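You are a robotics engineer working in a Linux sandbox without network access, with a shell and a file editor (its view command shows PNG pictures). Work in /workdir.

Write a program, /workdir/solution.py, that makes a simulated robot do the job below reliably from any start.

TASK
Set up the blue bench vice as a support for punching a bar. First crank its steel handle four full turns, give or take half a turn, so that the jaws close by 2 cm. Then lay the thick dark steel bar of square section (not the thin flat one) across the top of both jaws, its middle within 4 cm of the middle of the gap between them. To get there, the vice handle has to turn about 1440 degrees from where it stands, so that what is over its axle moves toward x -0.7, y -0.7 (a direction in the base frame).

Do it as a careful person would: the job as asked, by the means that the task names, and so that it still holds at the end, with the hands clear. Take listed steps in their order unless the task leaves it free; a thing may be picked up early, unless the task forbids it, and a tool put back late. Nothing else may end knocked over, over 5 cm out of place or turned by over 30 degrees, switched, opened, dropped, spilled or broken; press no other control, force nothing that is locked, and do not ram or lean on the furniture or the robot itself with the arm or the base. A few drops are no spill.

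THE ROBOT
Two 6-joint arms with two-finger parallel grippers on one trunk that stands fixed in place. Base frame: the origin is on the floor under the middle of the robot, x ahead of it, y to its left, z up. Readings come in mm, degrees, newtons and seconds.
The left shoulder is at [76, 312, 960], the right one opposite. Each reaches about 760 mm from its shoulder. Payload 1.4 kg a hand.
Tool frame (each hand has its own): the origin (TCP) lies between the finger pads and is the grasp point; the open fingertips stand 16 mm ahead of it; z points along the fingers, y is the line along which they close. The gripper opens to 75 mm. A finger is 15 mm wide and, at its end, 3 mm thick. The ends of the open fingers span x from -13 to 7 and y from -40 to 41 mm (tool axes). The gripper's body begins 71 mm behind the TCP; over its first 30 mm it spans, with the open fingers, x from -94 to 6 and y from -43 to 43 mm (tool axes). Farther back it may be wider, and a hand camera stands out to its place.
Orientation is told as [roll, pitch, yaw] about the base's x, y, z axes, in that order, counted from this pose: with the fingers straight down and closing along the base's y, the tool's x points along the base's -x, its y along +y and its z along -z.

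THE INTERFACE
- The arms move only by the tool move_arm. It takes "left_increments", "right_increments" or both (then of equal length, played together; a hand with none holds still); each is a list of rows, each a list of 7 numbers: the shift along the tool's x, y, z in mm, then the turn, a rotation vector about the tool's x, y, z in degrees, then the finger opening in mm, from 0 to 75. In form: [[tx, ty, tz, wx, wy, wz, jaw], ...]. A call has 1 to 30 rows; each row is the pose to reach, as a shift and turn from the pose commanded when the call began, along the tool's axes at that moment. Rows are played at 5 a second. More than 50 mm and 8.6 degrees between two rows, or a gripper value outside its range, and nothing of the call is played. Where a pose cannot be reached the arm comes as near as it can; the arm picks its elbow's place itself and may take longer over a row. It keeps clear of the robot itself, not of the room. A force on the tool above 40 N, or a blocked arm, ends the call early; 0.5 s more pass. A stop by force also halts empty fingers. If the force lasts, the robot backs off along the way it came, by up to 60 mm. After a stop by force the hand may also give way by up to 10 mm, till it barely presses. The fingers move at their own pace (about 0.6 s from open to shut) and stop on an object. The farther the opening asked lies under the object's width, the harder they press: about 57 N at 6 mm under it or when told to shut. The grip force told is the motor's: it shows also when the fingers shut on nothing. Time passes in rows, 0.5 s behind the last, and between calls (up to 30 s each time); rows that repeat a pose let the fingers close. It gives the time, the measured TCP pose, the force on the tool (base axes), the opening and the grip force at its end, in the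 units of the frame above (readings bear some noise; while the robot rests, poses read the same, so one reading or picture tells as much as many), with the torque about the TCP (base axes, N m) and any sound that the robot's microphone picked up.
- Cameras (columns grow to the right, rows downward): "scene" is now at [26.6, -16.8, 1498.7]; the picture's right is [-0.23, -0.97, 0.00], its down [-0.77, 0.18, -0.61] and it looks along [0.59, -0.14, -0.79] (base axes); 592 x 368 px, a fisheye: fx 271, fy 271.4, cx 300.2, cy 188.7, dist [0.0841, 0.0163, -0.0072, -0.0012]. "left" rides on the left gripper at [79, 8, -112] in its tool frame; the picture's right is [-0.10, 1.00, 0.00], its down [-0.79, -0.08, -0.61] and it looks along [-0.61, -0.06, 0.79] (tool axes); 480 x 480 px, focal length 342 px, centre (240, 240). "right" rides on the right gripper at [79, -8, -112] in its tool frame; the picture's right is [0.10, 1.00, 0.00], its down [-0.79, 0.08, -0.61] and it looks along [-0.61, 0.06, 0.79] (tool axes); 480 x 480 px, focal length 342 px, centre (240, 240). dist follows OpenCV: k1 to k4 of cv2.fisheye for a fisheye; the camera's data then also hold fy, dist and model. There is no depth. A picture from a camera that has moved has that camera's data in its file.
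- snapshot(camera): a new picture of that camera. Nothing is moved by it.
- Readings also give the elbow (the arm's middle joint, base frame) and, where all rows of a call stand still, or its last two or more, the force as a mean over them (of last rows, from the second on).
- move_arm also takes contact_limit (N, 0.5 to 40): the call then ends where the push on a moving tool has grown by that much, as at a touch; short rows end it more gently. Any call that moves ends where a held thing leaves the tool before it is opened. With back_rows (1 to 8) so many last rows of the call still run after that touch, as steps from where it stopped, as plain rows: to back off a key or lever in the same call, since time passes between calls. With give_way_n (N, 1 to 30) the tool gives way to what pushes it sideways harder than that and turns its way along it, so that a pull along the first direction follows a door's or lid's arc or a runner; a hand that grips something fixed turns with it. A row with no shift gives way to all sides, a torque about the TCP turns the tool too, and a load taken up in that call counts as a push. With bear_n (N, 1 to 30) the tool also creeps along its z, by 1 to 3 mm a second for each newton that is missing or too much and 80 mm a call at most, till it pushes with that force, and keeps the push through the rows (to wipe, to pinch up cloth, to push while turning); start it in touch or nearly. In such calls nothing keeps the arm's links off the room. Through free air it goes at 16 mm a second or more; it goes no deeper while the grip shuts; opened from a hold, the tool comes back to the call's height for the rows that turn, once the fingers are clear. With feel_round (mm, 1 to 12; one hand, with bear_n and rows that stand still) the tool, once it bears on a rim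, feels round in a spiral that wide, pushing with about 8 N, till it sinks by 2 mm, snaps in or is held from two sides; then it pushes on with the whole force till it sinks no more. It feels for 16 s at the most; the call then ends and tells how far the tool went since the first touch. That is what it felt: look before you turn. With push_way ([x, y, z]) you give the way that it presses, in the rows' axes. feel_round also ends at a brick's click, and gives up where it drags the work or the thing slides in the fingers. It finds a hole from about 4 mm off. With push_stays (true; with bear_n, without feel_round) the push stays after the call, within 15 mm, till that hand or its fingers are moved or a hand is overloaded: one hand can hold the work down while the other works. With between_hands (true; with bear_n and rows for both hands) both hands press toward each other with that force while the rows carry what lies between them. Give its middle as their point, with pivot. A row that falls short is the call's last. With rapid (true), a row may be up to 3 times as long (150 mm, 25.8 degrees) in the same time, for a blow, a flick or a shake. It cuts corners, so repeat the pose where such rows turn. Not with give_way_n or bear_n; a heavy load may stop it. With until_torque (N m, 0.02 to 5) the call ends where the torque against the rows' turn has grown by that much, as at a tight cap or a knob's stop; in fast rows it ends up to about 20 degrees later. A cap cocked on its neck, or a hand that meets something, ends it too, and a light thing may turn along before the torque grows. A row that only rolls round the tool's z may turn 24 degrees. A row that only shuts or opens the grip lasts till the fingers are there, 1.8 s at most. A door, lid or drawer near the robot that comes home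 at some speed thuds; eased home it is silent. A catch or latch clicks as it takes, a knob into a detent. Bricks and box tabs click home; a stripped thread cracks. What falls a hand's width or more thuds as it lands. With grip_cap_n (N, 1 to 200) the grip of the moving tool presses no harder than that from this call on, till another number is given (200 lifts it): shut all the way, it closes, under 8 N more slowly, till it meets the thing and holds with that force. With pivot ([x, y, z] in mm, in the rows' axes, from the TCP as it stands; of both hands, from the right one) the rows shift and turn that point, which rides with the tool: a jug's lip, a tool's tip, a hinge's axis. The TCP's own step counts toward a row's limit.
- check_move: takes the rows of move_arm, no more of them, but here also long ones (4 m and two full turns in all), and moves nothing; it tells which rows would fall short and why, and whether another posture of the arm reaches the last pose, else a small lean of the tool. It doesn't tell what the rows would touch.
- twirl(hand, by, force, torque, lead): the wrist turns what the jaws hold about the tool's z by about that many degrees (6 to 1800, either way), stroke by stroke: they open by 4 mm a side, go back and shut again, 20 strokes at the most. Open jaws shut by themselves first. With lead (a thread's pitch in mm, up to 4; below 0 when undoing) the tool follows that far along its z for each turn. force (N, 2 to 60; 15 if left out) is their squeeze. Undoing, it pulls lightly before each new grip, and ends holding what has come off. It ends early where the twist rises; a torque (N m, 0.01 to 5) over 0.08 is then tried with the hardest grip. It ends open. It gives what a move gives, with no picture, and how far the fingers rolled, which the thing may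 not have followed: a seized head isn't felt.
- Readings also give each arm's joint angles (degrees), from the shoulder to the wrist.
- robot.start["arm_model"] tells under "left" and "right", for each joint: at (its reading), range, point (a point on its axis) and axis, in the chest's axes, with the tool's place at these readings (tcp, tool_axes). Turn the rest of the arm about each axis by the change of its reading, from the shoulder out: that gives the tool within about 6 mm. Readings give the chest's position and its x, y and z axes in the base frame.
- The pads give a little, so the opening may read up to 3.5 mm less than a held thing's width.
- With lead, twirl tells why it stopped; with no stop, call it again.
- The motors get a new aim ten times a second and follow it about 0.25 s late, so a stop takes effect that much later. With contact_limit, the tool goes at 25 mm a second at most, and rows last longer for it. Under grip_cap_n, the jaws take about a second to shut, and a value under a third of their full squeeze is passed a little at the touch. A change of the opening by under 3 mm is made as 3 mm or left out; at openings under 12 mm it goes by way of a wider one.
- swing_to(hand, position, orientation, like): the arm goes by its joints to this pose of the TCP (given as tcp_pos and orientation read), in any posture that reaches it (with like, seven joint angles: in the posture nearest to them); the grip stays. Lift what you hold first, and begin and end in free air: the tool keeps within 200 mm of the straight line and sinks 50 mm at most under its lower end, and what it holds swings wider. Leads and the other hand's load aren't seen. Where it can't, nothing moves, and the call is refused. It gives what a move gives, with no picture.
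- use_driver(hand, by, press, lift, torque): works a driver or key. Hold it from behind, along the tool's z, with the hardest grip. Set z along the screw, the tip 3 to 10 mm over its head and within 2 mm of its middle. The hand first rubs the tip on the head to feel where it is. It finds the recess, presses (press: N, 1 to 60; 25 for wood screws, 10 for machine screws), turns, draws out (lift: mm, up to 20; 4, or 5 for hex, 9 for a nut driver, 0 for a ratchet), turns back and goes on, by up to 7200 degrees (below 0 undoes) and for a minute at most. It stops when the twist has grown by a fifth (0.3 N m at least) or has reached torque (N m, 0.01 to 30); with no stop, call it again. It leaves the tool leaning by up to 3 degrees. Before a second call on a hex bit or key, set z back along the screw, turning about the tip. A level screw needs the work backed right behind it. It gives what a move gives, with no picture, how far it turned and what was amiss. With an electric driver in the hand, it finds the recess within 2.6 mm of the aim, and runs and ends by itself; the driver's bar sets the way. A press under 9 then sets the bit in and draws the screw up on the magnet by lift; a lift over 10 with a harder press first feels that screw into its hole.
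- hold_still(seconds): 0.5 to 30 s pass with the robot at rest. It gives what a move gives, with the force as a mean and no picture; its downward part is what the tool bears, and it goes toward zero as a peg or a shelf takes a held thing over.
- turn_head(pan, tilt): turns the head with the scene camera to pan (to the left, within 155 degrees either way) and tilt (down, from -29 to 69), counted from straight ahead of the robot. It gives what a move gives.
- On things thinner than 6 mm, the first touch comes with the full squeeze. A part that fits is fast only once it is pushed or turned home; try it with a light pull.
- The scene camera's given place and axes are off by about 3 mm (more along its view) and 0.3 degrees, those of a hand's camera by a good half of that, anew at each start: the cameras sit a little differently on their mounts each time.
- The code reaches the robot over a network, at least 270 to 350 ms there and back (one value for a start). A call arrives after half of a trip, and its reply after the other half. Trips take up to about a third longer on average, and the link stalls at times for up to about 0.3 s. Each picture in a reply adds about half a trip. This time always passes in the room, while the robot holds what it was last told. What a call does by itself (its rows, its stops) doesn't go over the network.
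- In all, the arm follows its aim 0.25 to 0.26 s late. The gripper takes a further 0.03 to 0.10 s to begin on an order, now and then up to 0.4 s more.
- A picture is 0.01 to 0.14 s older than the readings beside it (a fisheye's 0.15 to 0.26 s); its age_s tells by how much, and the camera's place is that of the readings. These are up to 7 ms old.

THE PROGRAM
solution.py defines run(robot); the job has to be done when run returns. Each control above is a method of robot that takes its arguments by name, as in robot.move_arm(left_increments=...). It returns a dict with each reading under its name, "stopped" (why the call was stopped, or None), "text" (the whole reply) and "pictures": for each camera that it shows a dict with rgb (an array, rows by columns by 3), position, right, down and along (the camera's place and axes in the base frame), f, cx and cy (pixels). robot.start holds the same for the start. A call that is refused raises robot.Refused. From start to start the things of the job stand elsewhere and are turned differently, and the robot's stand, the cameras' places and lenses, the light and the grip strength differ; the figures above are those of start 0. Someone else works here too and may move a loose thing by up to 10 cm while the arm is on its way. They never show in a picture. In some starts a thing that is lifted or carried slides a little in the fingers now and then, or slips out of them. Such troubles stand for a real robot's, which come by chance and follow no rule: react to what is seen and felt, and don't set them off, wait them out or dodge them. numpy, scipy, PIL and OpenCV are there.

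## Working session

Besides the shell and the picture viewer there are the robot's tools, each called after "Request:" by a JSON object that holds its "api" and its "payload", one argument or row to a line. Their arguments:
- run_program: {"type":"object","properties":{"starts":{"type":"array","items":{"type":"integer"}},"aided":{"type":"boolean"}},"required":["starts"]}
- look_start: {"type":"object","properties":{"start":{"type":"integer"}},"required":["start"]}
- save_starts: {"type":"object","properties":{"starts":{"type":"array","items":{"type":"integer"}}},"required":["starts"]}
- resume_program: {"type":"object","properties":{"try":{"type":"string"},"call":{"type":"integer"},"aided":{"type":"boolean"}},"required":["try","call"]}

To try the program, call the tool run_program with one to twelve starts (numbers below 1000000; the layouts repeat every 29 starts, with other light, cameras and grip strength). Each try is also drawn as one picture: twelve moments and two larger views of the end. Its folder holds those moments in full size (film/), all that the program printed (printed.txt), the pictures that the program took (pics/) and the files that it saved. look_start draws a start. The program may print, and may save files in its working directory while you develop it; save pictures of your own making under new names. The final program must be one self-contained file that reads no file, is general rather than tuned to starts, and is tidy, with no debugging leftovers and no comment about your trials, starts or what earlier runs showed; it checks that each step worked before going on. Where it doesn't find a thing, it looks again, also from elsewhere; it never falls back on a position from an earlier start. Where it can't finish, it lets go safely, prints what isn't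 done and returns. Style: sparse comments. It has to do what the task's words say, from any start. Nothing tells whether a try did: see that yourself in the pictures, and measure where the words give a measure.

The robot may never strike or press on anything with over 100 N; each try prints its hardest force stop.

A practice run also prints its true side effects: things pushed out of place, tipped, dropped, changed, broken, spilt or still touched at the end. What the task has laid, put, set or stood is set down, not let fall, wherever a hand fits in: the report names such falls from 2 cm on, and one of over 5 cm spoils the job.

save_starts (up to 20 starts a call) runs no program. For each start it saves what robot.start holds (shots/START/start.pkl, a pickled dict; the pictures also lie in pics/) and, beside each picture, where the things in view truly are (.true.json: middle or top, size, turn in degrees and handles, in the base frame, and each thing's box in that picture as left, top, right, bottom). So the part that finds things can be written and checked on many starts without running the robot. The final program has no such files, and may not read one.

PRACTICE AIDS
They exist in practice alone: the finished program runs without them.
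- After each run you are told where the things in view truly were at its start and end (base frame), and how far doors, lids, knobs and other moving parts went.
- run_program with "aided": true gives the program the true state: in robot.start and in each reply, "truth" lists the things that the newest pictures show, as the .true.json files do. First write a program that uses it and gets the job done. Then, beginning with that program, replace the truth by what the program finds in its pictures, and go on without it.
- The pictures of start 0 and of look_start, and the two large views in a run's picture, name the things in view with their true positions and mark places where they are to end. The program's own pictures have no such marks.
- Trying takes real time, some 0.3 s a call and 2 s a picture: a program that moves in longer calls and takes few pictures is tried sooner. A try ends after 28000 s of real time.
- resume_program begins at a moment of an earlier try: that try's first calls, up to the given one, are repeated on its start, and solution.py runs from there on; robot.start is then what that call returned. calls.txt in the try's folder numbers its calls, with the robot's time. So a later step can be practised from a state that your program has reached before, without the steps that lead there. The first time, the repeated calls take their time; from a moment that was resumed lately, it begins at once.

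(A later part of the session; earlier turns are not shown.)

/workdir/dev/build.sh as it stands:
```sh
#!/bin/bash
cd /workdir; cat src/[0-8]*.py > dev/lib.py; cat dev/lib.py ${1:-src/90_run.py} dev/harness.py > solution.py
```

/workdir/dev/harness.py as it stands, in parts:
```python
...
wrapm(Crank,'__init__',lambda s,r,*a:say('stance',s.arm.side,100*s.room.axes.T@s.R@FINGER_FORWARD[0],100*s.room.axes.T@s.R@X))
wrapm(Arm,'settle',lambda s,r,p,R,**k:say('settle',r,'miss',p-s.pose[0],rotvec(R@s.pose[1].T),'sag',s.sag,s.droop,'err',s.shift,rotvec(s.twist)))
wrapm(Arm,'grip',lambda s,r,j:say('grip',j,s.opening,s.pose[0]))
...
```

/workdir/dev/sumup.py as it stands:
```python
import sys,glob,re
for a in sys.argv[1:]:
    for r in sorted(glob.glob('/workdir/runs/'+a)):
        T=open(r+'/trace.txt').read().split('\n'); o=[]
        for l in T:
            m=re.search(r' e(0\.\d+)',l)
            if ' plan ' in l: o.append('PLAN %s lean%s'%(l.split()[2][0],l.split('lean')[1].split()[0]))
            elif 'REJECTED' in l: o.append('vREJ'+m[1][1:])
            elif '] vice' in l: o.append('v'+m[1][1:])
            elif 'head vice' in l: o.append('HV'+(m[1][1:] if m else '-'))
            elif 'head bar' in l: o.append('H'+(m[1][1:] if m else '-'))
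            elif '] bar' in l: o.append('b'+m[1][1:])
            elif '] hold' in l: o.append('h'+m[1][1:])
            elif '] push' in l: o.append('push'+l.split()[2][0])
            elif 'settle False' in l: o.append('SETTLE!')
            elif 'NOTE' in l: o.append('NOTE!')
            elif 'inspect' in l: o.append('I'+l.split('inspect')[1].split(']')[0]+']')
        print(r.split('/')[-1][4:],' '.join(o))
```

Request:
{"api": "run_program", "payload": {
  "starts": [48,52,39,43,31,33,35,37,38,40,42,56],
  "aided": true
}}

```text
start 48: the program crashed; ended at 172 s after 83 calls; force stops 0; side effects: none; picture: runs/011_start48/film.png
truly, at the start (base frame, mm): vice handle middle [585.0, 207.0, 810.0], turned to -0.0 degrees (shut 0.0, open 2448.0); square steel bar middle [663.0, -7.0, 771.0], turned 128.0 degrees; vice jaw middle [646.0, 147.0, 825.0], slid to -0.0 (shut 0.0, open 34.0)
truly, at the end (base frame, mm): square steel bar middle [663.0, -7.0, 771.0], turned 128.0 degrees; vice jaw middle [660.0, 133.0, 825.0], slid to 19.9 (shut 0.0, open 34.0); spanner middle [877.0, 15.0, 764.0], turned 30.0 degrees; steel base plate middle [863.0, -155.0, 765.0], turned -45.0 degrees; open tin of paste wax middle [848.0, 212.0, 769.0], turned -45.0 degrees; cleaning sponge middle [976.0, -70.0, 776.0]; drilled steel plate middle [803.0, -314.0, 766.0], turned -50.0 degrees; safety goggles middle [1015.0, 152.0, 797.0], turned -40.0 degrees; foam waxing pad middle [919.0, 297.0, 776.0]; nut middle [955.0, -290.0, 764.0], turned 5.0 degrees
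truly, parts that move: vice handle turns from 0 (shut) to 2448 (open) degrees: -0 at the start, -0 to 1434.1 on the way, 1434.1 at the end; vice jaw slides from 0 (shut) to 34 (open) mm: -0 at the start, -0 to 19.9 on the way, 19.9 at the end; top tool cabinet drawer slides from 0 (shut) to 375 (open) mm: 0 at the start, 0 to 0 on the way, 0 at the end; second tool cabinet drawer slides from 0 (shut) to 375 (open) mm: 0 at the start, 0 to 0 on the way, 0 at the end
Traceback (most recent call last):
  File "solution.py", line 1361, in run
    try: _run(Proxy(robot))
         ~~~~^^^^^^^^^^^^^^
  File "solution.py", line 1303, in run
    job.lay_bar()
    ~~~~~~~~~~~^^
  File "solution.py", line 1289, in lay_bar
    if carry.move(bar, grasp, hold, spots):
       ~~~~~~~~~~^^^^^^^^^^^^^^^^^^^^^^^^^
  File "solution.py", line 1052, in move
    if not self.pick(bar, grasp):
           ~~~~~~~~~^^^^^^^^^^^^
  File "solution.py", line 1139, in pick
    down = arm.settle(p, R, 8, tries=2)
  File "solution.py", line 1336, in g
    r=f(self,*a,**k); after(self,r,*a,**k); return r
                      ~~~~~^^^^^^^^^^^^^^^
TypeError: <lambda>() takes 4 positional arguments but 5 were given

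start 52: the program crashed; ended at 162 s after 82 calls; force stops 0; side effects: none; picture: runs/011_start52/film.png
truly, at the start (base frame, mm): vice handle middle [620.0, 101.0, 810.0], turned to -0.0 degrees (shut 0.0, open 2448.0); square steel bar middle [557.0, -230.0, 771.0], turned 168.0 degrees; vice jaw middle [681.0, 41.0, 825.0], slid to -0.0 (shut 0.0, open 34.0)
truly, at the end (base frame, mm): vice handle middle [634.0, 87.0, 810.0], turned to 1447.5 degrees (shut 0.0, open 2448.0); square steel bar middle [557.0, -230.0, 771.0], turned 168.0 degrees; vice jaw middle [695.0, 26.0, 825.0], slid to 20.1 (shut 0.0, open 34.0); top tool cabinet drawer middle [289.0, 714.0, 872.0], slid to 0.0 (shut 0.0, open 375.0); work gloves middle [446.0, 659.0, 973.0], turned 35.0 degrees; drilled steel plate middle [838.0, -420.0, 766.0], turned -50.0 degrees; steel base plate middle [898.0, -261.0, 765.0], turned -45.0 degrees; ear defenders middle [283.0, 849.0, 1001.0], turned -25.0 degrees; spanner middle [912.0, -92.0, 764.0], turned 30.0 degrees; second tool cabinet drawer middle [289.0, 714.0, 779.0], slid to 0.0 (shut 0.0, open 375.0)
truly, parts that move: vice handle turns from 0 (shut) to 2448 (open) degrees: -0 at the start, -0 to 1447.5 on the way, 1447.5 at the end; vice jaw slides from 0 (shut) to 34 (open) mm: -0 at the start, -0 to 20.1 on the way, 20.1 at the end; top tool cabinet drawer slides from 0 (shut) to 375 (open) mm: 0 at the start, 0 to 0 on the way, 0 at the end; second tool cabinet drawer slides from 0 (shut) to 375 (open) mm: 0 at the start, 0 to 0 on the way, 0 at the end
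Traceback (most recent call last):
  File "solution.py", line 1361, in run
    try: _run(Proxy(robot))
         ~~~~^^^^^^^^^^^^^^
  File "solution.py", line 1303, in run
    job.lay_bar()
    ~~~~~~~~~~~^^
  File "solution.py", line 1289, in lay_bar
    if carry.move(bar, grasp, hold, spots):
       ~~~~~~~~~~^^^^^^^^^^^^^^^^^^^^^^^^^
  File "solution.py", line 1052, in move
    if not self.pick(bar, grasp):
           ~~~~~~~~~^^^^^^^^^^^^
  File "solution.py", line 1139, in pick
    down = arm.settle(p, R, 8, tries=2)
  File "solution.py", line 1336, in g
    r=f(self,*a,**k); after(self,r,*a,**k); return r
                      ~~~~~^^^^^^^^^^^^^^^
TypeError: <lambda>() takes 4 positional arguments but 5 were given

start 39: the program crashed; ended at 166 s after 82 calls; force stops 0; side effects: none; picture: runs/011_start39/film.png
truly, at the start (base frame, mm): vice handle middle [510.0, -267.0, 810.0], turned to -0.0 degrees (shut 0.0, open 2448.0); square steel bar middle [297.0, -384.0, 771.0], turned 157.0 degrees; vice jaw middle [510.0, -353.0, 825.0], slid to -0.0 (shut 0.0, open 34.0); top tool cabinet drawer middle [709.0, 400.0, 872.0], slid to 0.0 (shut 0.0, open 375.0)
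truly, at the end (base frame, mm): vice handle middle [510.0, -287.0, 810.0], turned to 1456.2 degrees (shut 0.0, open 2448.0); square steel bar middle [297.0, -384.0, 771.0], turned 157.0 degrees; vice jaw middle [510.0, -373.0, 825.0], slid to 20.2 (shut 0.0, open 34.0); steel base plate middle [450.0, -720.0, 765.0], turned -90.0 degrees; spanner middle [580.0, -610.0, 764.0], turned -15.0 degrees; open tin of paste wax middle [700.0, -450.0, 769.0], turned -90.0 degrees
truly, parts that move: vice handle turns from 0 (shut) to 2448 (open) degrees: -0 at the start, -0 to 1456.2 on the way, 1456.2 at the end; vice jaw slides from 0 (shut) to 34 (open) mm: -0 at the start, -0 to 20.2 on the way, 20.2 at the end; top tool cabinet drawer slides from 0 (shut) to 375 (open) mm: 0 at the start, 0 to 0 on the way, 0 at the end
Traceback (most recent call last):
  File "solution.py", line 1361, in run
    try: _run(Proxy(robot))
         ~~~~^^^^^^^^^^^^^^
  File "solution.py", line 1303, in run
    job.lay_bar()
    ~~~~~~~~~~~^^
  File "solution.py", line 1289, in lay_bar
    if carry.move(bar, grasp, hold, spots):
       ~~~~~~~~~~^^^^^^^^^^^^^^^^^^^^^^^^^
  File "solution.py", line 1052, in move
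    if not self.pick(bar, grasp):
           ~~~~~~~~~^^^^^^^^^^^^
  File "solution.py", line 1139, in pick
    down = arm.settle(p, R, 8, tries=2)
  File "solution.py", line 1336, in g
    r=f(self,*a,**k); after(self,r,*a,**k); return r
                      ~~~~~^^^^^^^^^^^^^^^
TypeError: <lambda>() takes 4 positional arguments but 5 were given

start 43: the program crashed; ended at 182 s after 83 calls; force stops 0; side effects: none; picture: runs/011_start43/film.png
truly, at the start (base frame, mm): vice handle middle [510.0, -217.0, 810.0], turned to -0.0 degrees (shut 0.0, open 2448.0); square steel bar middle [232.0, -390.0, 771.0], turned -74.0 degrees; vice jaw middle [510.0, -303.0, 825.0], slid to -0.0 (shut 0.0, open 34.0)
truly, at the end (base frame, mm): vice handle middle [510.0, -237.0, 810.0], turned to 1456.2 degrees (shut 0.0, open 2448.0); square steel bar middle [232.0, -390.0, 771.0], turned -74.0 degrees; vice jaw middle [510.0, -323.0, 825.0], slid to 20.2 (shut 0.0, open 34.0); steel base plate middle [450.0, -670.0, 765.0], turned -90.0 degrees; spanner middle [580.0, -560.0, 764.0], turned -15.0 degrees
truly, parts that move: vice handle turns from 0 (shut) to 2448 (open) degrees: -0 at the start, -0 to 1456.2 on the way, 1456.2 at the end; vice jaw slides from 0 (shut) to 34 (open) mm: -0 at the start, -0 to 20.2 on the way, 20.2 at the end
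Traceback (most recent call last):
  File "solution.py", line 1361, in run
    try: _run(Proxy(robot))
         ~~~~^^^^^^^^^^^^^^
  File "solution.py", line 1303, in run
    job.lay_bar()
    ~~~~~~~~~~~^^
  File "solution.py", line 1289, in lay_bar
    if carry.move(bar, grasp, hold, spots):
       ~~~~~~~~~~^^^^^^^^^^^^^^^^^^^^^^^^^
  File "solution.py", line 1052, in move
    if not self.pick(bar, grasp):
           ~~~~~~~~~^^^^^^^^^^^^
  File "solution.py", line 1139, in pick
    down = arm.settle(p, R, 8, tries=2)
  File "solution.py", line 1336, in g
    r=f(self,*a,**k); after(self,r,*a,**k); return r
                      ~~~~~^^^^^^^^^^^^^^^
TypeError: <lambda>() takes 4 positional arguments but 5 were given

start 31: the program crashed; ended at 157 s after 83 calls; force stops 0; side effects: none; picture: runs/011_start31/film.png
truly, at the start (base frame, mm): vice handle middle [479.0, 172.0, 810.0], turned to -0.0 degrees (shut 0.0, open 2448.0); square steel bar middle [557.0, -98.0, 771.0], turned -151.0 degrees; vice jaw middle [539.0, 111.0, 825.0], slid to -0.0 (shut 0.0, open 34.0); work gloves middle [304.0, 730.0, 973.0], turned 35.0 degrees; top tool cabinet drawer middle [148.0, 784.0, 872.0], slid to 0.0 (shut 0.0, open 375.0); second tool cabinet drawer middle [148.0, 784.0, 779.0], slid to 0.0 (shut 0.0, open 375.0); third tool cabinet drawer middle [148.0, 784.0, 685.0], slid to 0.0 (shut 0.0, open 375.0)
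truly, at the end (base frame, mm): vice handle middle [493.0, 158.0, 810.0], turned to 1434.7 degrees (shut 0.0, open 2448.0); square steel bar middle [557.0, -98.0, 771.0], turned -151.0 degrees; vice jaw middle [554.0, 97.0, 825.0], slid to 19.9 (shut 0.0, open 34.0); steel base plate middle [757.0, -191.0, 765.0], turned -45.0 degrees; spanner middle [771.0, -21.0, 764.0], turned 30.0 degrees; work gloves middle [304.0, 730.0, 973.0], turned 35.0 degrees; cleaning sponge middle [870.0, -106.0, 776.0]; open tin of paste wax middle [742.0, 177.0, 769.0], turned -45.0 degrees; top tool cabinet drawer middle [148.0, 784.0, 872.0], slid to 0.0 (shut 0.0, open 375.0); safety goggles middle [909.0, 117.0, 797.0], turned -40.0 degrees; ear defenders middle [141.0, 919.0, 1001.0], turned -25.0 degrees; second tool cabinet drawer middle [148.0, 784.0, 779.0], slid to 0.0 (shut 0.0, open 375.0); foam waxing pad middle [813.0, 262.0, 776.0]
truly, parts that move: vice handle turns from 0 (shut) to 2448 (open) degrees: -0 at the start, -0 to 1434.7 on the way, 1434.7 at the end; vice jaw slides from 0 (shut) to 34 (open) mm: -0 at the start, -0 to 19.9 on the way, 19.9 at the end; top tool cabinet drawer slides from 0 (shut) to 375 (open) mm: 0 at the start, 0 to 0 on the way, 0 at the end; second tool cabinet drawer slides from 0 (shut) to 375 (open) mm: 0 at the start, 0 to 0 on the way, 0 at the end; third tool cabinet drawer slides from 0 (shut) to 375 (open) mm: 0 at the start, 0 to 0 on the way, 0 at the end
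Traceback (most recent call last):
  File "solution.py", line 1361, in run
    try: _run(Proxy(robot))
         ~~~~^^^^^^^^^^^^^^
  File "solution.py", line 1303, in run
    job.lay_bar()
    ~~~~~~~~~~~^^
  File "solution.py", line 1289, in lay_bar
    if carry.move(bar, grasp, hold, spots):
       ~~~~~~~~~~^^^^^^^^^^^^^^^^^^^^^^^^^
  File "solution.py", line 1052, in move
    if not self.pick(bar, grasp):
           ~~~~~~~~~^^^^^^^^^^^^
  File "solution.py", line 1139, in pick
    down = arm.settle(p, R, 8, tries=2)
  File "solution.py", line 1336, in g
    r=f(self,*a,**k); after(self,r,*a,**k); return r
                      ~~~~~^^^^^^^^^^^^^^^
TypeError: <lambda>() takes 4 positional arguments but 5 were given

start 33: the program crashed; ended at 164 s after 85 calls; force stops 0; side effects: none; picture: runs/011_start33/film.png
truly, at the start (base frame, mm): vice handle middle [514.0, 137.0, 810.0], turned to -0.0 degrees (shut 0.0, open 2448.0); square steel bar middle [570.0, -132.0, 771.0], turned 54.0 degrees; vice jaw middle [575.0, 76.0, 825.0], slid to -0.0 (shut 0.0, open 34.0)
truly, at the end (base frame, mm): vice handle middle [528.0, 122.0, 810.0], turned to 1443.7 degrees (shut 0.0, open 2448.0); square steel bar middle [570.0, -132.0, 771.0], turned 54.0 degrees; vice jaw middle [589.0, 62.0, 825.0], slid to 20.1 (shut 0.0, open 34.0); steel base plate middle [792.0, -226.0, 765.0], turned -45.0 degrees; spanner middle [806.0, -56.0, 764.0], turned 30.0 degrees; work gloves middle [339.0, 694.0, 973.0], turned 35.0 degrees; top tool cabinet drawer middle [183.0, 749.0, 872.0], slid to 0.0 (shut 0.0, open 375.0); cleaning sponge middle [905.0, -141.0, 776.0]; open tin of paste wax middle [778.0, 142.0, 769.0], turned -45.0 degrees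; ear defenders middle [176.0, 884.0, 1001.0], turned -25.0 degrees; second tool cabinet drawer middle [183.0, 749.0, 779.0], slid to 0.0 (shut 0.0, open 375.0); safety goggles middle [944.0, 82.0, 797.0], turned -40.0 degrees
truly, parts that move: vice handle turns from 0 (shut) to 2448 (open) degrees: -0 at the start, -0 to 1443.7 on the way, 1443.7 at the end; vice jaw slides from 0 (shut) to 34 (open) mm: -0 at the start, -0 to 20.1 on the way, 20.1 at the end; top tool cabinet drawer slides from 0 (shut) to 375 (open) mm: 0 at the start, 0 to 0 on the way, 0 at the end; second tool cabinet drawer slides from 0 (shut) to 375 (open) mm: 0 at the start, 0 to 0 on the way, 0 at the end
Traceback (most recent call last):
  File "solution.py", line 1361, in run
    try: _run(Proxy(robot))
         ~~~~^^^^^^^^^^^^^^
  File "solution.py", line 1303, in run
    job.lay_bar()
    ~~~~~~~~~~~^^
  File "solution.py", line 1289, in lay_bar
    if carry.move(bar, grasp, hold, spots):
       ~~~~~~~~~~^^^^^^^^^^^^^^^^^^^^^^^^^
  File "solution.py", line 1052, in move
    if not self.pick(bar, grasp):
           ~~~~~~~~~^^^^^^^^^^^^
  File "solution.py", line 1139, in pick
    down = arm.settle(p, R, 8, tries=2)
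  File "solution.py", line 1336, in g
    r=f(self,*a,**k); after(self,r,*a,**k); return r
                      ~~~~~^^^^^^^^^^^^^^^
TypeError: <lambda>() takes 4 positional arguments but 5 were given

start 35: the program crashed; ended at 170 s after 87 calls; force stops 0; side effects: none; picture: runs/011_start35/film.png
truly, at the start (base frame, mm): vice handle middle [550.0, 172.0, 810.0], turned to -0.0 degrees (shut 0.0, open 2448.0); square steel bar middle [452.0, -93.0, 771.0], turned -89.0 degrees; vice jaw middle [610.0, 111.0, 825.0], slid to -0.0 (shut 0.0, open 34.0)
truly, at the end (base frame, mm): square steel bar middle [452.0, -93.0, 771.0], turned -89.0 degrees; vice jaw middle [624.0, 97.0, 825.0], slid to 20.0 (shut 0.0, open 34.0); steel base plate middle [827.0, -191.0, 765.0], turned -45.0 degrees; spanner middle [841.0, -21.0, 764.0], turned 30.0 degrees; drilled steel plate middle [767.0, -350.0, 766.0], turned -50.0 degrees; open tin of paste wax middle [813.0, 177.0, 769.0], turned -45.0 degrees
truly, parts that move: vice handle turns from 0 (shut) to 2448 (open) degrees: -0 at the start, -0 to 1439.9 on the way, 1439.9 at the end; vice jaw slides from 0 (shut) to 34 (open) mm: -0 at the start, -0 to 20 on the way, 20 at the end; top tool cabinet drawer slides from 0 (shut) to 375 (open) mm: 0 at the start, 0 to 0 on the way, 0 at the end; second tool cabinet drawer slides from 0 (shut) to 375 (open) mm: 0 at the start, 0 to 0 on the way, 0 at the end
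Traceback (most recent call last):
  File "solution.py", line 1361, in run
    try: _run(Proxy(robot))
         ~~~~^^^^^^^^^^^^^^
  File "solution.py", line 1303, in run
    job.lay_bar()
    ~~~~~~~~~~~^^
  File "solution.py", line 1289, in lay_bar
    if carry.move(bar, grasp, hold, spots):
       ~~~~~~~~~~^^^^^^^^^^^^^^^^^^^^^^^^^
  File "solution.py", line 1052, in move
    if not self.pick(bar, grasp):
           ~~~~~~~~~^^^^^^^^^^^^
  File "solution.py", line 1139, in pick
    down = arm.settle(p, R, 8, tries=2)
  File "solution.py", line 1336, in g
    r=f(self,*a,**k); after(self,r,*a,**k); return r
                      ~~~~~^^^^^^^^^^^^^^^
TypeError: <lambda>() takes 4 positional arguments but 5 were given

start 37: the program crashed; ended at 168 s after 84 calls; force stops 0; side effects: none; picture: runs/011_start37/film.png
truly, at the start (base frame, mm): vice handle middle [514.0, 136.0, 810.0], turned to -0.0 degrees (shut 0.0, open 2448.0); square steel bar middle [513.0, -71.0, 771.0], turned 162.0 degrees; vice jaw middle [575.0, 76.0, 825.0], slid to -0.0 (shut 0.0, open 34.0)
truly, at the end (base frame, mm): square steel bar middle [513.0, -71.0, 771.0], turned 162.0 degrees; vice jaw middle [589.0, 61.0, 825.0], slid to 20.1 (shut 0.0, open 34.0); spanner middle [806.0, -57.0, 764.0], turned 30.0 degrees; steel base plate middle [792.0, -226.0, 765.0], turned -45.0 degrees; open tin of paste wax middle [778.0, 141.0, 769.0], turned -45.0 degrees; drilled steel plate middle [732.0, -385.0, 766.0], turned -50.0 degrees; cleaning sponge middle [905.0, -141.0, 776.0]; safety goggles middle [944.0, 81.0, 797.0], turned -40.0 degrees; foam waxing pad middle [849.0, 226.0, 776.0]
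truly, parts that move: vice handle turns from 0 (shut) to 2448 (open) degrees: -0 at the start, -0 to 1447.4 on the way, 1447.4 at the end; vice jaw slides from 0 (shut) to 34 (open) mm: -0 at the start, -0 to 20.1 on the way, 20.1 at the end; top tool cabinet drawer slides from 0 (shut) to 375 (open) mm: 0 at the start, 0 to 0 on the way, 0 at the end; second tool cabinet drawer slides from 0 (shut) to 375 (open) mm: 0 at the start, 0 to 0 on the way, 0 at the end
Traceback (most recent call last):
  File "solution.py", line 1361, in run
    try: _run(Proxy(robot))
         ~~~~^^^^^^^^^^^^^^
  File "solution.py", line 1303, in run
    job.lay_bar()
    ~~~~~~~~~~~^^
  File "solution.py", line 1289, in lay_bar
    if carry.move(bar, grasp, hold, spots):
       ~~~~~~~~~~^^^^^^^^^^^^^^^^^^^^^^^^^
  File "solution.py", line 1052, in move
    if not self.pick(bar, grasp):
           ~~~~~~~~~^^^^^^^^^^^^
  File "solution.py", line 1139, in pick
    down = arm.settle(p, R, 8, tries=2)
  File "solution.py", line 1336, in g
    r=f(self,*a,**k); after(self,r,*a,**k); return r
                      ~~~~~^^^^^^^^^^^^^^^
TypeError: <lambda>() takes 4 positional arguments but 5 were given

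start 38: the program crashed; ended at 201 s after 104 calls; force stops 0; side effects: none; picture: runs/011_start38/film.png
truly, at the start (base frame, mm): vice handle middle [585.0, 137.0, 810.0], turned to -0.0 degrees (shut 0.0, open 2448.0); square steel bar middle [506.0, -203.0, 771.0], turned 67.0 degrees; vice jaw middle [646.0, 76.0, 825.0], slid to -0.0 (shut 0.0, open 34.0)
truly, at the end (base frame, mm): vice handle middle [599.0, 122.0, 810.0], turned to 1449.4 degrees (shut 0.0, open 2448.0); square steel bar middle [506.0, -203.0, 771.0], turned 67.0 degrees; vice jaw middle [660.0, 62.0, 825.0], slid to 20.1 (shut 0.0, open 34.0); work gloves middle [410.0, 694.0, 973.0], turned 35.0 degrees; top tool cabinet drawer middle [254.0, 749.0, 872.0], slid to 0.0 (shut 0.0, open 375.0); drilled steel plate middle [803.0, -385.0, 766.0], turned -50.0 degrees; steel base plate middle [863.0, -226.0, 765.0], turned -45.0 degrees; second tool cabinet drawer middle [254.0, 749.0, 779.0], slid to 0.0 (shut 0.0, open 375.0); spanner middle [877.0, -56.0, 764.0], turned 30.0 degrees
truly, parts that move: vice handle turns from 0 (shut) to 2448 (open) degrees: -0 at the start, -0 to 1449.4 on the way, 1449.4 at the end; vice jaw slides from 0 (shut) to 34 (open) mm: -0 at the start, -0 to 20.1 on the way, 20.1 at the end; top tool cabinet drawer slides from 0 (shut) to 375 (open) mm: 0 at the start, 0 to 0 on the way, 0 at the end; second tool cabinet drawer slides from 0 (shut) to 375 (open) mm: 0 at the start, 0 to 0 on the way, 0 at the end
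NOTE call 49 stopped in row 3 (left hand): the arm was blocked (hand on something outside); the commanded pose is now the measured one
Traceback (most recent call last):
  File "solution.py", line 1361, in run
    try: _run(Proxy(robot))
         ~~~~^^^^^^^^^^^^^^
  File "solution.py", line 1303, in run
    job.lay_bar()
    ~~~~~~~~~~~^^
  File "solution.py", line 1289, in lay_bar
    if carry.move(bar, grasp, hold, spots):
       ~~~~~~~~~~^^^^^^^^^^^^^^^^^^^^^^^^^
  File "solution.py", line 1052, in move
    if not self.pick(bar, grasp):
           ~~~~~~~~~^^^^^^^^^^^^
  File "solution.py", line 1139, in pick
    down = arm.settle(p, R, 8, tries=2)
  File "solution.py", line 1336, in g
    r=f(self,*a,**k); after(self,r,*a,**k); return r
                      ~~~~~^^^^^^^^^^^^^^^
TypeError: <lambda>() takes 4 positional arguments but 5 were given

start 40: the program crashed; ended at 158 s after 82 calls; force stops 0; side effects: none; picture: runs/011_start40/film.png
truly, at the start (base frame, mm): vice handle middle [585.0, 136.0, 810.0], turned to -0.0 degrees (shut 0.0, open 2448.0); square steel bar middle [556.0, -216.0, 771.0], turned 102.0 degrees; vice jaw middle [646.0, 76.0, 825.0], slid to -0.0 (shut 0.0, open 34.0); work gloves middle [410.0, 694.0, 973.0], turned 35.0 degrees; top tool cabinet drawer middle [254.0, 749.0, 872.0], slid to 0.0 (shut 0.0, open 375.0); second tool cabinet drawer middle [254.0, 749.0, 779.0], slid to 0.0 (shut 0.0, open 375.0); ear defenders middle [247.0, 884.0, 1001.0], turned -25.0 degrees; third tool cabinet drawer middle [254.0, 749.0, 685.0], slid to 0.0 (shut 0.0, open 375.0)
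truly, at the end (base frame, mm): vice handle middle [599.0, 122.0, 810.0], turned to 1444.7 degrees (shut 0.0, open 2448.0); square steel bar middle [556.0, -216.0, 771.0], turned 102.0 degrees; vice jaw middle [660.0, 61.0, 825.0], slid to 20.1 (shut 0.0, open 34.0); steel base plate middle [863.0, -226.0, 765.0], turned -45.0 degrees; work gloves middle [410.0, 694.0, 973.0], turned 35.0 degrees; top tool cabinet drawer middle [254.0, 749.0, 872.0], slid to 0.0 (shut 0.0, open 375.0); spanner middle [877.0, -57.0, 764.0], turned 30.0 degrees; ear defenders middle [247.0, 884.0, 1001.0], turned -25.0 degrees; second tool cabinet drawer middle [254.0, 749.0, 779.0], slid to 0.0 (shut 0.0, open 375.0); cleaning sponge middle [976.0, -141.0, 776.0]; nut middle [955.0, -361.0, 764.0], turned 5.0 degrees
truly, parts that move: vice handle turns from 0 (shut) to 2448 (open) degrees: -0 at the start, -0 to 1444.7 on the way, 1444.7 at the end; vice jaw slides from 0 (shut) to 34 (open) mm: -0 at the start, -0 to 20.1 on the way, 20.1 at the end; top tool cabinet drawer slides from 0 (shut) to 375 (open) mm: 0 at the start, 0 to 0 on the way, 0 at the end; second tool cabinet drawer slides from 0 (shut) to 375 (open) mm: 0 at the start, 0 to 0 on the way, 0 at the end; third tool cabinet drawer slides from 0 (shut) to 375 (open) mm: 0 at the start, 0 to 0 on the way, 0 at the end
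Traceback (most recent call last):
  File "solution.py", line 1361, in run
    try: _run(Proxy(robot))
         ~~~~^^^^^^^^^^^^^^
  File "solution.py", line 1303, in run
    job.lay_bar()
    ~~~~~~~~~~~^^
  File "solution.py", line 1289, in lay_bar
    if carry.move(bar, grasp, hold, spots):
       ~~~~~~~~~~^^^^^^^^^^^^^^^^^^^^^^^^^
  File "solution.py", line 1052, in move
    if not self.pick(bar, grasp):
           ~~~~~~~~~^^^^^^^^^^^^
  File "solution.py", line 1139, in pick
    down = arm.settle(p, R, 8, tries=2)
  File "solution.py", line 1336, in g
    r=f(self,*a,**k); after(self,r,*a,**k); return r
                      ~~~~~^^^^^^^^^^^^^^^
TypeError: <lambda>() takes 4 positional arguments but 5 were given

start 42: the program crashed; ended at 156 s after 80 calls; force stops 0; side effects: none; picture: runs/011_start42/film.png
truly, at the start (base frame, mm): vice handle middle [550.0, 172.0, 810.0], turned to -0.0 degrees (shut 0.0, open 2448.0); square steel bar middle [453.0, -282.0, 771.0], turned 0.0 degrees; vice jaw middle [610.0, 111.0, 825.0], slid to -0.0 (shut 0.0, open 34.0); work gloves middle [375.0, 729.0, 973.0], turned 35.0 degrees; top tool cabinet drawer middle [219.0, 784.0, 872.0], slid to 0.0 (shut 0.0, open 375.0); second tool cabinet drawer middle [219.0, 784.0, 779.0], slid to 0.0 (shut 0.0, open 375.0); ear defenders middle [212.0, 919.0, 1001.0], turned -25.0 degrees
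truly, at the end (base frame, mm): vice handle middle [564.0, 158.0, 810.0], turned to 1439.2 degrees (shut 0.0, open 2448.0); square steel bar middle [453.0, -282.0, 771.0], turned 0.0 degrees; vice jaw middle [624.0, 97.0, 825.0], slid to 20.0 (shut 0.0, open 34.0); drilled steel plate middle [767.0, -350.0, 766.0], turned -50.0 degrees; work gloves middle [375.0, 729.0, 973.0], turned 35.0 degrees; top tool cabinet drawer middle [219.0, 784.0, 872.0], slid to 0.0 (shut 0.0, open 375.0); steel base plate middle [827.0, -191.0, 765.0], turned -45.0 degrees; second tool cabinet drawer middle [219.0, 784.0, 779.0], slid to 0.0 (shut 0.0, open 375.0)
truly, parts that move: vice handle turns from 0 (shut) to 2448 (open) degrees: -0 at the start, -0 to 1439.2 on the way, 1439.2 at the end; vice jaw slides from 0 (shut) to 34 (open) mm: -0 at the start, -0 to 20 on the way, 20 at the end; top tool cabinet drawer slides from 0 (shut) to 375 (open) mm: 0 at the start, 0 to 0 on the way, 0 at the end; second tool cabinet drawer slides from 0 (shut) to 375 (open) mm: 0 at the start, 0 to 0 on the way, 0 at the end
Traceback (most recent call last):
  File "solution.py", line 1361, in run
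    try: _run(Proxy(robot))
         ~~~~^^^^^^^^^^^^^^
  File "solution.py", line 1303, in run
    job.lay_bar()
    ~~~~~~~~~~~^^
  File "solution.py", line 1289, in lay_bar
    if carry.move(bar, grasp, hold, spots):
       ~~~~~~~~~~^^^^^^^^^^^^^^^^^^^^^^^^^
  File "solution.py", line 1052, in move
    if not self.pick(bar, grasp):
           ~~~~~~~~~^^^^^^^^^^^^
  File "solution.py", line 1139, in pick
    down = arm.settle(p, R, 8, tries=2)
  File "solution.py", line 1336, in g
    r=f(self,*a,**k); after(self,r,*a,**k); return r
                      ~~~~~^^^^^^^^^^^^^^^
TypeError: <lambda>() takes 4 positional arguments but 5 were given

start 56: the program crashed; ended at 159 s after 85 calls; force stops 0; side effects: none; picture: runs/011_start56/film.png
truly, at the start (base frame, mm): vice handle middle [317.0, 510.0, 810.0], turned to -0.0 degrees (shut 0.0, open 2448.0); square steel bar middle [490.0, 241.0, 771.0], turned -180.0 degrees; vice jaw middle [403.0, 510.0, 825.0], slid to -0.0 (shut 0.0, open 34.0)
truly, at the end (base frame, mm): vice handle middle [337.0, 510.0, 810.0], turned to 1454.8 degrees (shut 0.0, open 2448.0); square steel bar middle [490.0, 241.0, 771.0], turned -180.0 degrees; steel base plate middle [770.0, 450.0, 765.0], turned 0.0 degrees; drilled steel plate middle [840.0, 295.0, 766.0], turned -5.0 degrees
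truly, parts that move: vice handle turns from 0 (shut) to 2448 (open) degrees: -0 at the start, -0 to 1454.8 on the way, 1454.8 at the end; vice jaw slides from 0 (shut) to 34 (open) mm: -0 at the start, -0 to 20.2 on the way, 20.2 at the end
Traceback (most recent call last):
  File "solution.py", line 1361, in run
    try: _run(Proxy(robot))
         ~~~~^^^^^^^^^^^^^^
  File "solution.py", line 1303, in run
    job.lay_bar()
    ~~~~~~~~~~~^^
  File "solution.py", line 1289, in lay_bar
    if carry.move(bar, grasp, hold, spots):
       ~~~~~~~~~~^^^^^^^^^^^^^^^^^^^^^^^^^
  File "solution.py", line 1052, in move
    if not self.pick(bar, grasp):
           ~~~~~~~~~^^^^^^^^^^^^
  File "solution.py", line 1139, in pick
    down = arm.settle(p, R, 8, tries=2)
  File "solution.py", line 1336, in g
    r=f(self,*a,**k); after(self,r,*a,**k); return r
                      ~~~~~^^^^^^^^^^^^^^^
TypeError: <lambda>() takes 4 positional arguments but 5 were given
```

```bash
cd /workdir; sed -i "s/lambda s,r,p,R,\*\*k:say('settle'/lambda s,r,p,R,*a,**k:say('settle'/" dev/harness.py; bash dev/build.sh; python dev/sumup.py '011*'; head -30 runs/011_start38/trace.txt | cut -c1-200; grep -h push runs/01[01]*/trace.txt | cut -c1-140
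```

```text
start31 HV.65 v.79 v.78 v.74 pushT v.77 v.77 H.39 H.84 PLAN r lean20 b.87 b.84
start33 HV.60 v.74 v.72 v.71 pushT v.73 v.74 H.39 H.71 PLAN r lean20 b.90 b.87
start35 HV.58 v.73 v.74 v.72 pushT v.75 v.75 H.39 H.73 PLAN l lean40 v.76 b.85 b.89
start37 HV.64 v.74 v.75 v.69 pushT v.74 v.75 H.36 H.80 PLAN l lean35 v.77 b.87 b.92
start38 HV.63 v.72 v.71 v.68 NOTE! pushF v.72 v.74 v.66 pushT v.71 v.72 H.42 H.78 PLAN r lean15 b.87 b.86
start39 HV.67 v.76 v.74 v.77 pushT v.73 v.72 H.40 H.89 PLAN r lean0 v.73 b.77 b.68
start40 HV.58 v.71 v.72 v.69 pushT v.70 v.71 H.37 H.72 PLAN r lean20 b.79 b.78
start42 HV.62 v.77 v.77 v.75 pushT v.75 v.77 H.40 H.90 PLAN r lean15 b.77 b.80
start43 HV.57 v.74 v.74 v.71 pushT v.75 v.73 H.35 H.70 PLAN r lean0 v.73 b.83 b.83
start48 HV.59 v.77 v.75 v.72 pushT v.76 v.74 H.39 H.69 PLAN l lean50 v.77 b.90 b.82
start52 HV.60 v.79 v.79 v.77 pushT v.77 v.78 H.45 H.75 PLAN r lean15 b.88 b.86
start56 HV.57 v.76 v.74 v.74 pushT v.77 v.73 H.43 H.84 PLAN l lean15 v.70 b.80 b.86
[4] head vice #0 [598.1 127.3 -44.3] e0.63 c0.40 s1.00 sc0.83 [-0.0, -0.0, [506.0, -203.0, 771.0], 67.0, 0]
[4] stance left [ 95.4   0.  -30.1] [ 32.2 -93.3  16.1]
[6] vice #1 [-0.7  2.4 -0.4 -4.1  5.6  3.8  0.2  0.4] e0.72 c0.38 s0.92 sc0.91 [-0.0, -0.0, [506.0, -203.0, 771.0], 67.0, 0]
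[8] vice #2 [-0.2 -0.2 -0.2  0.2 -1.7  0.7  0.4  0.8] e0.71 c0.37 s0.95 sc0.90 [-0.0, -0.0, [506.0, -203.0, 771.0], 67.0, 0]
[10] vice #3 [ 1.3 -0.2 -0.5 -0.1 -0.  -9.7  0.3  0.4] e0.68 c0.35 s0.85 sc0.85 [-0.0, -0.0, [506.0, -203.0, 771.0], 67.0, 0]
[13] settle True miss [ 0.5 -1.1  1.3] [-0.  -0.2 -0.1] sag [ 0.8 -1.1 -3.1] [-0.2  0.6  0. ] err [-4.   3.8 -5.2] [ 0.5  2.  -1.1]
[49] NOTE stopped in row 3 (left hand): the arm was blocked (hand on something outside); the commanded pose is now the measured one
[50] push False n 35 angle 919 miss min [ -6.3  -7.8 -19.5] max [ 6.3 11.4 19.7] force [0.7 2. ] [2.4 9. ] [927.5, 12.9, [506.0, -203.0, 771.0], 67.0, 0]
[50] 
 [[834.2   5.5  -1.7 -19.5   2.2   4.3 839.6]
 [858.6   5.1  -1.2   5.6   2.1   4.7 859. ]
 [873.9   4.8   0.4  14.6   2.1   5.7 871.1]
 [889.6   2.7   1.   14.1   2.2   6.8 889.3]
 [908.5   0.3  -1.4  11.1   2.1   7.6 909.4]
 [918.7   5.1   4.7  19.7   2.4   9.  927.4]]
[52] vice #4 [ -1.1   0.3   0.6  -0.2   2.3   7.6  13.  926.4] e0.72 c0.37 s0.92 sc0.90 [927.5, 12.9, [506.0, -203.0, 771.0], 67.0, 0]
[54] vice #5 [ -0.2  -0.1  -0.1  -0.2  -2.1   1.7  13.3 927.1] e0.74 c0.36 s0.97 sc0.92 [927.5, 12.9, [506.0, -203.0, 771.0], 67.0, 0]
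[56] vice #6 [  1.3   0.3  -0.7  -0.1   1.1 -10.7  12.9 927.3] e0.66 c0.37 s0.91 sc0.83 [927.5, 12.9, [506.0, -203.0, 771.0], 67.0, 0]
[60] settle True miss [-0.2 -0.3 -1.1] [ 0.1  0.3 -0.2] sag [12.1 -4.8 13.5] [ 0.3  1.8 -0.2] err [-4.5  5.1 -6.5] [ 0.5  2.5 -1.3]
[84] push True n 22 angle 1439 miss min [-1.4 -4.3 -7.7] max [ 2.3  8.9 10.4] force [0.9 2.3] [2.2 5.2] [1449.4, 20.1, [506.0, -203.0, 771.0], 67.0, 0]
[86] vice #7 [  -1.     0.     0.8    0.6    0.9    8.6   20.6 1450.3] e0.71 c0.38 s0.94 sc0.90 [1449.4, 20.1, [506.0, -203.0, 771.0], 67.0, 0]
[88] vice #8 [  -0.2   -0.3   -0.1   -0.3   -2.2    2.3   20.7 1450.1] e0.72 c0.36 s0.96 sc0.91 [1449.4, 20.1, [506.0, -203.0, 771.0], 67.0, 0]
[91] head bar #9 [590.9  47.4  -0.4] e0.42 c0.00 s1.00 sc0.41 [1449.4, 20.1, [506.0, -203.0, 771.0], 67.0, 0]
[91] head bar #10 [ 506.3 -199.7   66.4] e0.78 c1.13 s1.00 sc1.07 [1449.4, 20.1, [506.0, -203.0, 771.0], 67.0, 0]
[92] plan right hold [-4.7  0.   7.2] lean 15 q [ 12.1  48.2   0.   81.9  40.9  77.9 -53.4] 47.07091612692031 to [ 128. -290.  -39.] -25
[94] bar #11 [  -0.9    1.1   -1.    -0.2    0.7   -1.   506.3 -200.    67.8] e0.87 c1.48 s1.00 sc1.17 [1449.4, 20.1, [506.0, -203.0, 771.0], 67.0, 0]
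[97] settle True miss [0.9 0.8 1. ] [ 0.3 -0.1  0.1] sag [ 0.3  3.4 -3.7] [0.4 0.3 0.3] err [-0.2  0.7 -1. ] [-0.9  1.1 -1. ]
[98] bar #12 [  -0.6    1.2    0.1    0.4   -0.4    2.2  505.6 -199.3   67.4] e0.86 c1.19 s0.90 sc1.16 [1449.4, 20.1, [506.0, -203.0, 771.0], 67.0, 0]
[102] settle True miss [ 0.8 -0.8  0.4] [-0.1 -0.1  0. ] sag [2.7 3.3 7.4] [ 0.4 -1.1  0.2] err [0.2 0.2 1.2] [-1.5  2.3 -1. ]
[66] push True n 51 angle 1437 miss min [ -9.6  -9.6 -20.4] max [ 5.7 14.1 16. ] force [0.5 1.9] [3.  8.6] [1438.9, 20.0, [552.0, -24.0, 771
[65] push True n 51 angle 1441 miss min [ -7.7  -7.6 -20.5] max [ 5.5 11.8 16.3] force [0.8 2. ] [3.3 8.5] [1445.2, 20.1, [575.0, -40.0, 771
[66] push True n 51 angle 1440 miss min [ -7.   -9.4 -15.6] max [ 4.9 13.8 16.8] force [0.3 2.2] [3.1 7.7] [1440.1, 20.0, [543.0, -105.0, 77
[67] push True n 52 angle 1447 miss min [ -5.5  -8.9 -24.6] max [ 6.7 12.8 19. ] force [0.2 1.8] [2.4 9. ] [1452.2, 20.2, [511.0, -179.0, 77
[65] push True n 50 angle 1445 miss min [-6.5 -7.7 -8.8] max [4.5 8.6 7.6] force [0.9 2.1] [3.9 4.5] [1457.4, 20.2, [297.0, -384.0, 771.0], 
[65] push True n 51 angle 1438 miss min [ -6.   -7.2 -11.2] max [ 4.   9.2 11.7] force [0.3 1.9] [3.1 7. ] [1437.7, 20.0, [442.0, -112.0, 77
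[66] push True n 51 angle 1447 miss min [ -8.8 -18.1 -18.8] max [ 4.8 10.5 15.6] force [0.7 2.2] [3.6 6.2] [1458.8, 20.3, [232.0, -390.0, 77
[67] push True n 52 angle 1443 miss min [ -8.4  -8.5 -20.5] max [ 6.1 10.  18. ] force [0.7 1.8] [2.9 9. ] [1446.1, 20.1, [588.0, -160.0, 77
[65] push True n 50 angle 1437 miss min [ -4.2  -9.4 -13. ] max [ 4.6 10.9 18.4] force [0.5 1.8] [3.1 6.4] [1433.9, 19.9, [663.0, -7.0, 771.
[66] push True n 51 angle 1438 miss min [ -9.4  -7.9 -16.5] max [ 6.3 12.5 14.4] force [0.4 1.9] [2.8 7.9] [1443.7, 20.1, [512.0, -211.0, 77
[66] push True n 51 angle 1441 miss min [ -6.1  -6.6 -20.2] max [ 3.9  8.9 14.4] force [0.2 2.1] [2.8 7. ] [1444.3, 20.1, [557.0, -230.0, 77
[66] push True n 51 angle 1440 miss min [ -4.2  -6.7 -10.1] max [ 4.8 12.1 11.8] force [0.1 1.9] [2.6 6.4] [1444.0, 20.1, [486.0, -139.0, 77
[66] push True n 51 angle 1436 miss min [-10.3  -5.2 -13.9] max [ 6.1 10.4 14.6] force [0.1 1.6] [3.7 7.6] [1434.7, 19.9, [557.0, -98.0, 771
[66] push True n 51 angle 1438 miss min [-11.9  -8.6 -16.4] max [ 6.8 12.4 16.1] force [0.5 1.7] [3.1 9. ] [1443.7, 20.1, [570.0, -132.0, 77
[66] push True n 51 angle 1437 miss min [ -6.6  -6.7 -10.3] max [ 2.8 10.  13. ] force [0.  1.6] [3.1 6.5] [1439.9, 20.0, [452.0, -93.0, 771
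[66] push True n 51 angle 1442 miss min [ -9.2  -7.9 -17.1] max [ 8.   8.4 17.8] force [1.  1.7] [4.3 9. ] [1447.4, 20.1, [513.0, -71.0, 771
[50] push False n 35 angle 919 miss min [ -6.3  -7.8 -19.5] max [ 6.3 11.4 19.7] force [0.7 2. ] [2.4 9. ] [927.5, 12.9, [506.0, -203.0, 771
[84] push True n 22 angle 1439 miss min [-1.4 -4.3 -7.7] max [ 2.3  8.9 10.4] force [0.9 2.3] [2.2 5.2] [1449.4, 20.1, [506.0, -203.0, 771.0
[65] push True n 50 angle 1443 miss min [-7.1 -7.5 -8. ] max [4.1 7.9 8.6] force [0.6 2.3] [3.8 4.5] [1456.2, 20.2, [297.0, -384.0, 771.0], 
[66] push True n 51 angle 1441 miss min [ -7.6  -4.9 -16.9] max [ 4.1  8.1 15.4] force [0.5 1.8] [2.8 7.6] [1444.7, 20.1, [556.0, -216.0, 77
[65] push True n 51 angle 1437 miss min [ -8.1  -8.  -17.3] max [ 5.6 14.1 14.8] force [0.4 2.1] [3.3 7.6] [1439.2, 20.0, [453.0, -282.0, 77
[66] push True n 51 angle 1443 miss min [ -5.9 -19.2 -18.3] max [ 5.   8.4 15.3] force [0.6 2.3] [3.4 6.6] [1456.2, 20.2, [232.0, -390.0, 77
[65] push True n 50 angle 1437 miss min [ -5.   -8.2 -12.6] max [ 5.  10.8 17.3] force [0.6 1.9] [3.  6.5] [1434.1, 19.9, [663.0, -7.0, 771.
[66] push True n 51 angle 1443 miss min [ -6.3  -6.6 -15. ] max [ 2.5 11.7 15.4] force [0.3 1.8] [2.9 6.8] [1447.5, 20.1, [557.0, -230.0, 77
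[65] push True n 50 angle 1446 miss min [-3.7 -6.1 -5.9] max [3.3 8.8 8.2] force [1.3 2.5] [3.3 4.6] [1454.8, 20.2, [490.0, 241.0, 771.0], -
```

Request:
{"api": "run_program", "payload": {
  "starts": [48],
  "aided": true
}}

```text
start 48: the program ran to its end; ended at 311 s after 154 calls; force stops 1, the hardest at 40 N; side effects: none; picture: runs/012_start48/film.png
truly, at the start (base frame, mm): vice handle middle [585.0, 207.0, 810.0], turned to -0.0 degrees (shut 0.0, open 2448.0); square steel bar middle [663.0, -7.0, 771.0], turned 128.0 degrees; vice jaw middle [646.0, 147.0, 825.0], slid to -0.0 (shut 0.0, open 34.0)
truly, at the end (base frame, mm): vice handle middle [599.0, 193.0, 810.0], turned to 1433.7 degrees (shut 0.0, open 2448.0); square steel bar middle [663.0, 136.0, 899.0], turned 141.0 degrees; vice jaw middle [660.0, 133.0, 825.0], slid to 19.9 (shut 0.0, open 34.0); work gloves middle [410.0, 765.0, 973.0], turned 35.0 degrees; top tool cabinet drawer middle [254.0, 820.0, 872.0], slid to 0.0 (shut 0.0, open 375.0)
truly, parts that move: vice handle turns from 0 (shut) to 2448 (open) degrees: -0 at the start, -0 to 1433.7 on the way, 1433.7 at the end; vice jaw slides from 0 (shut) to 34 (open) mm: -0 at the start, -0 to 19.9 on the way, 19.9 at the end; top tool cabinet drawer slides from 0 (shut) to 375 (open) mm: 0 at the start, 0 to 0 on the way, 0 at the end; second tool cabinet drawer slides from 0 (shut) to 375 (open) mm: 0 at the start, 0 to 0 on the way, 0 at the end
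NOTE call 84 stopped in row 6 (left hand): the force on the tool passed its limit at 40 N (the readings are from after the stop); the commanded pose is now the measured one
Trying again: the fingers didn't get down beside the bar
Done: the jaws are closed by 4 turns and the bar lies across them.
```

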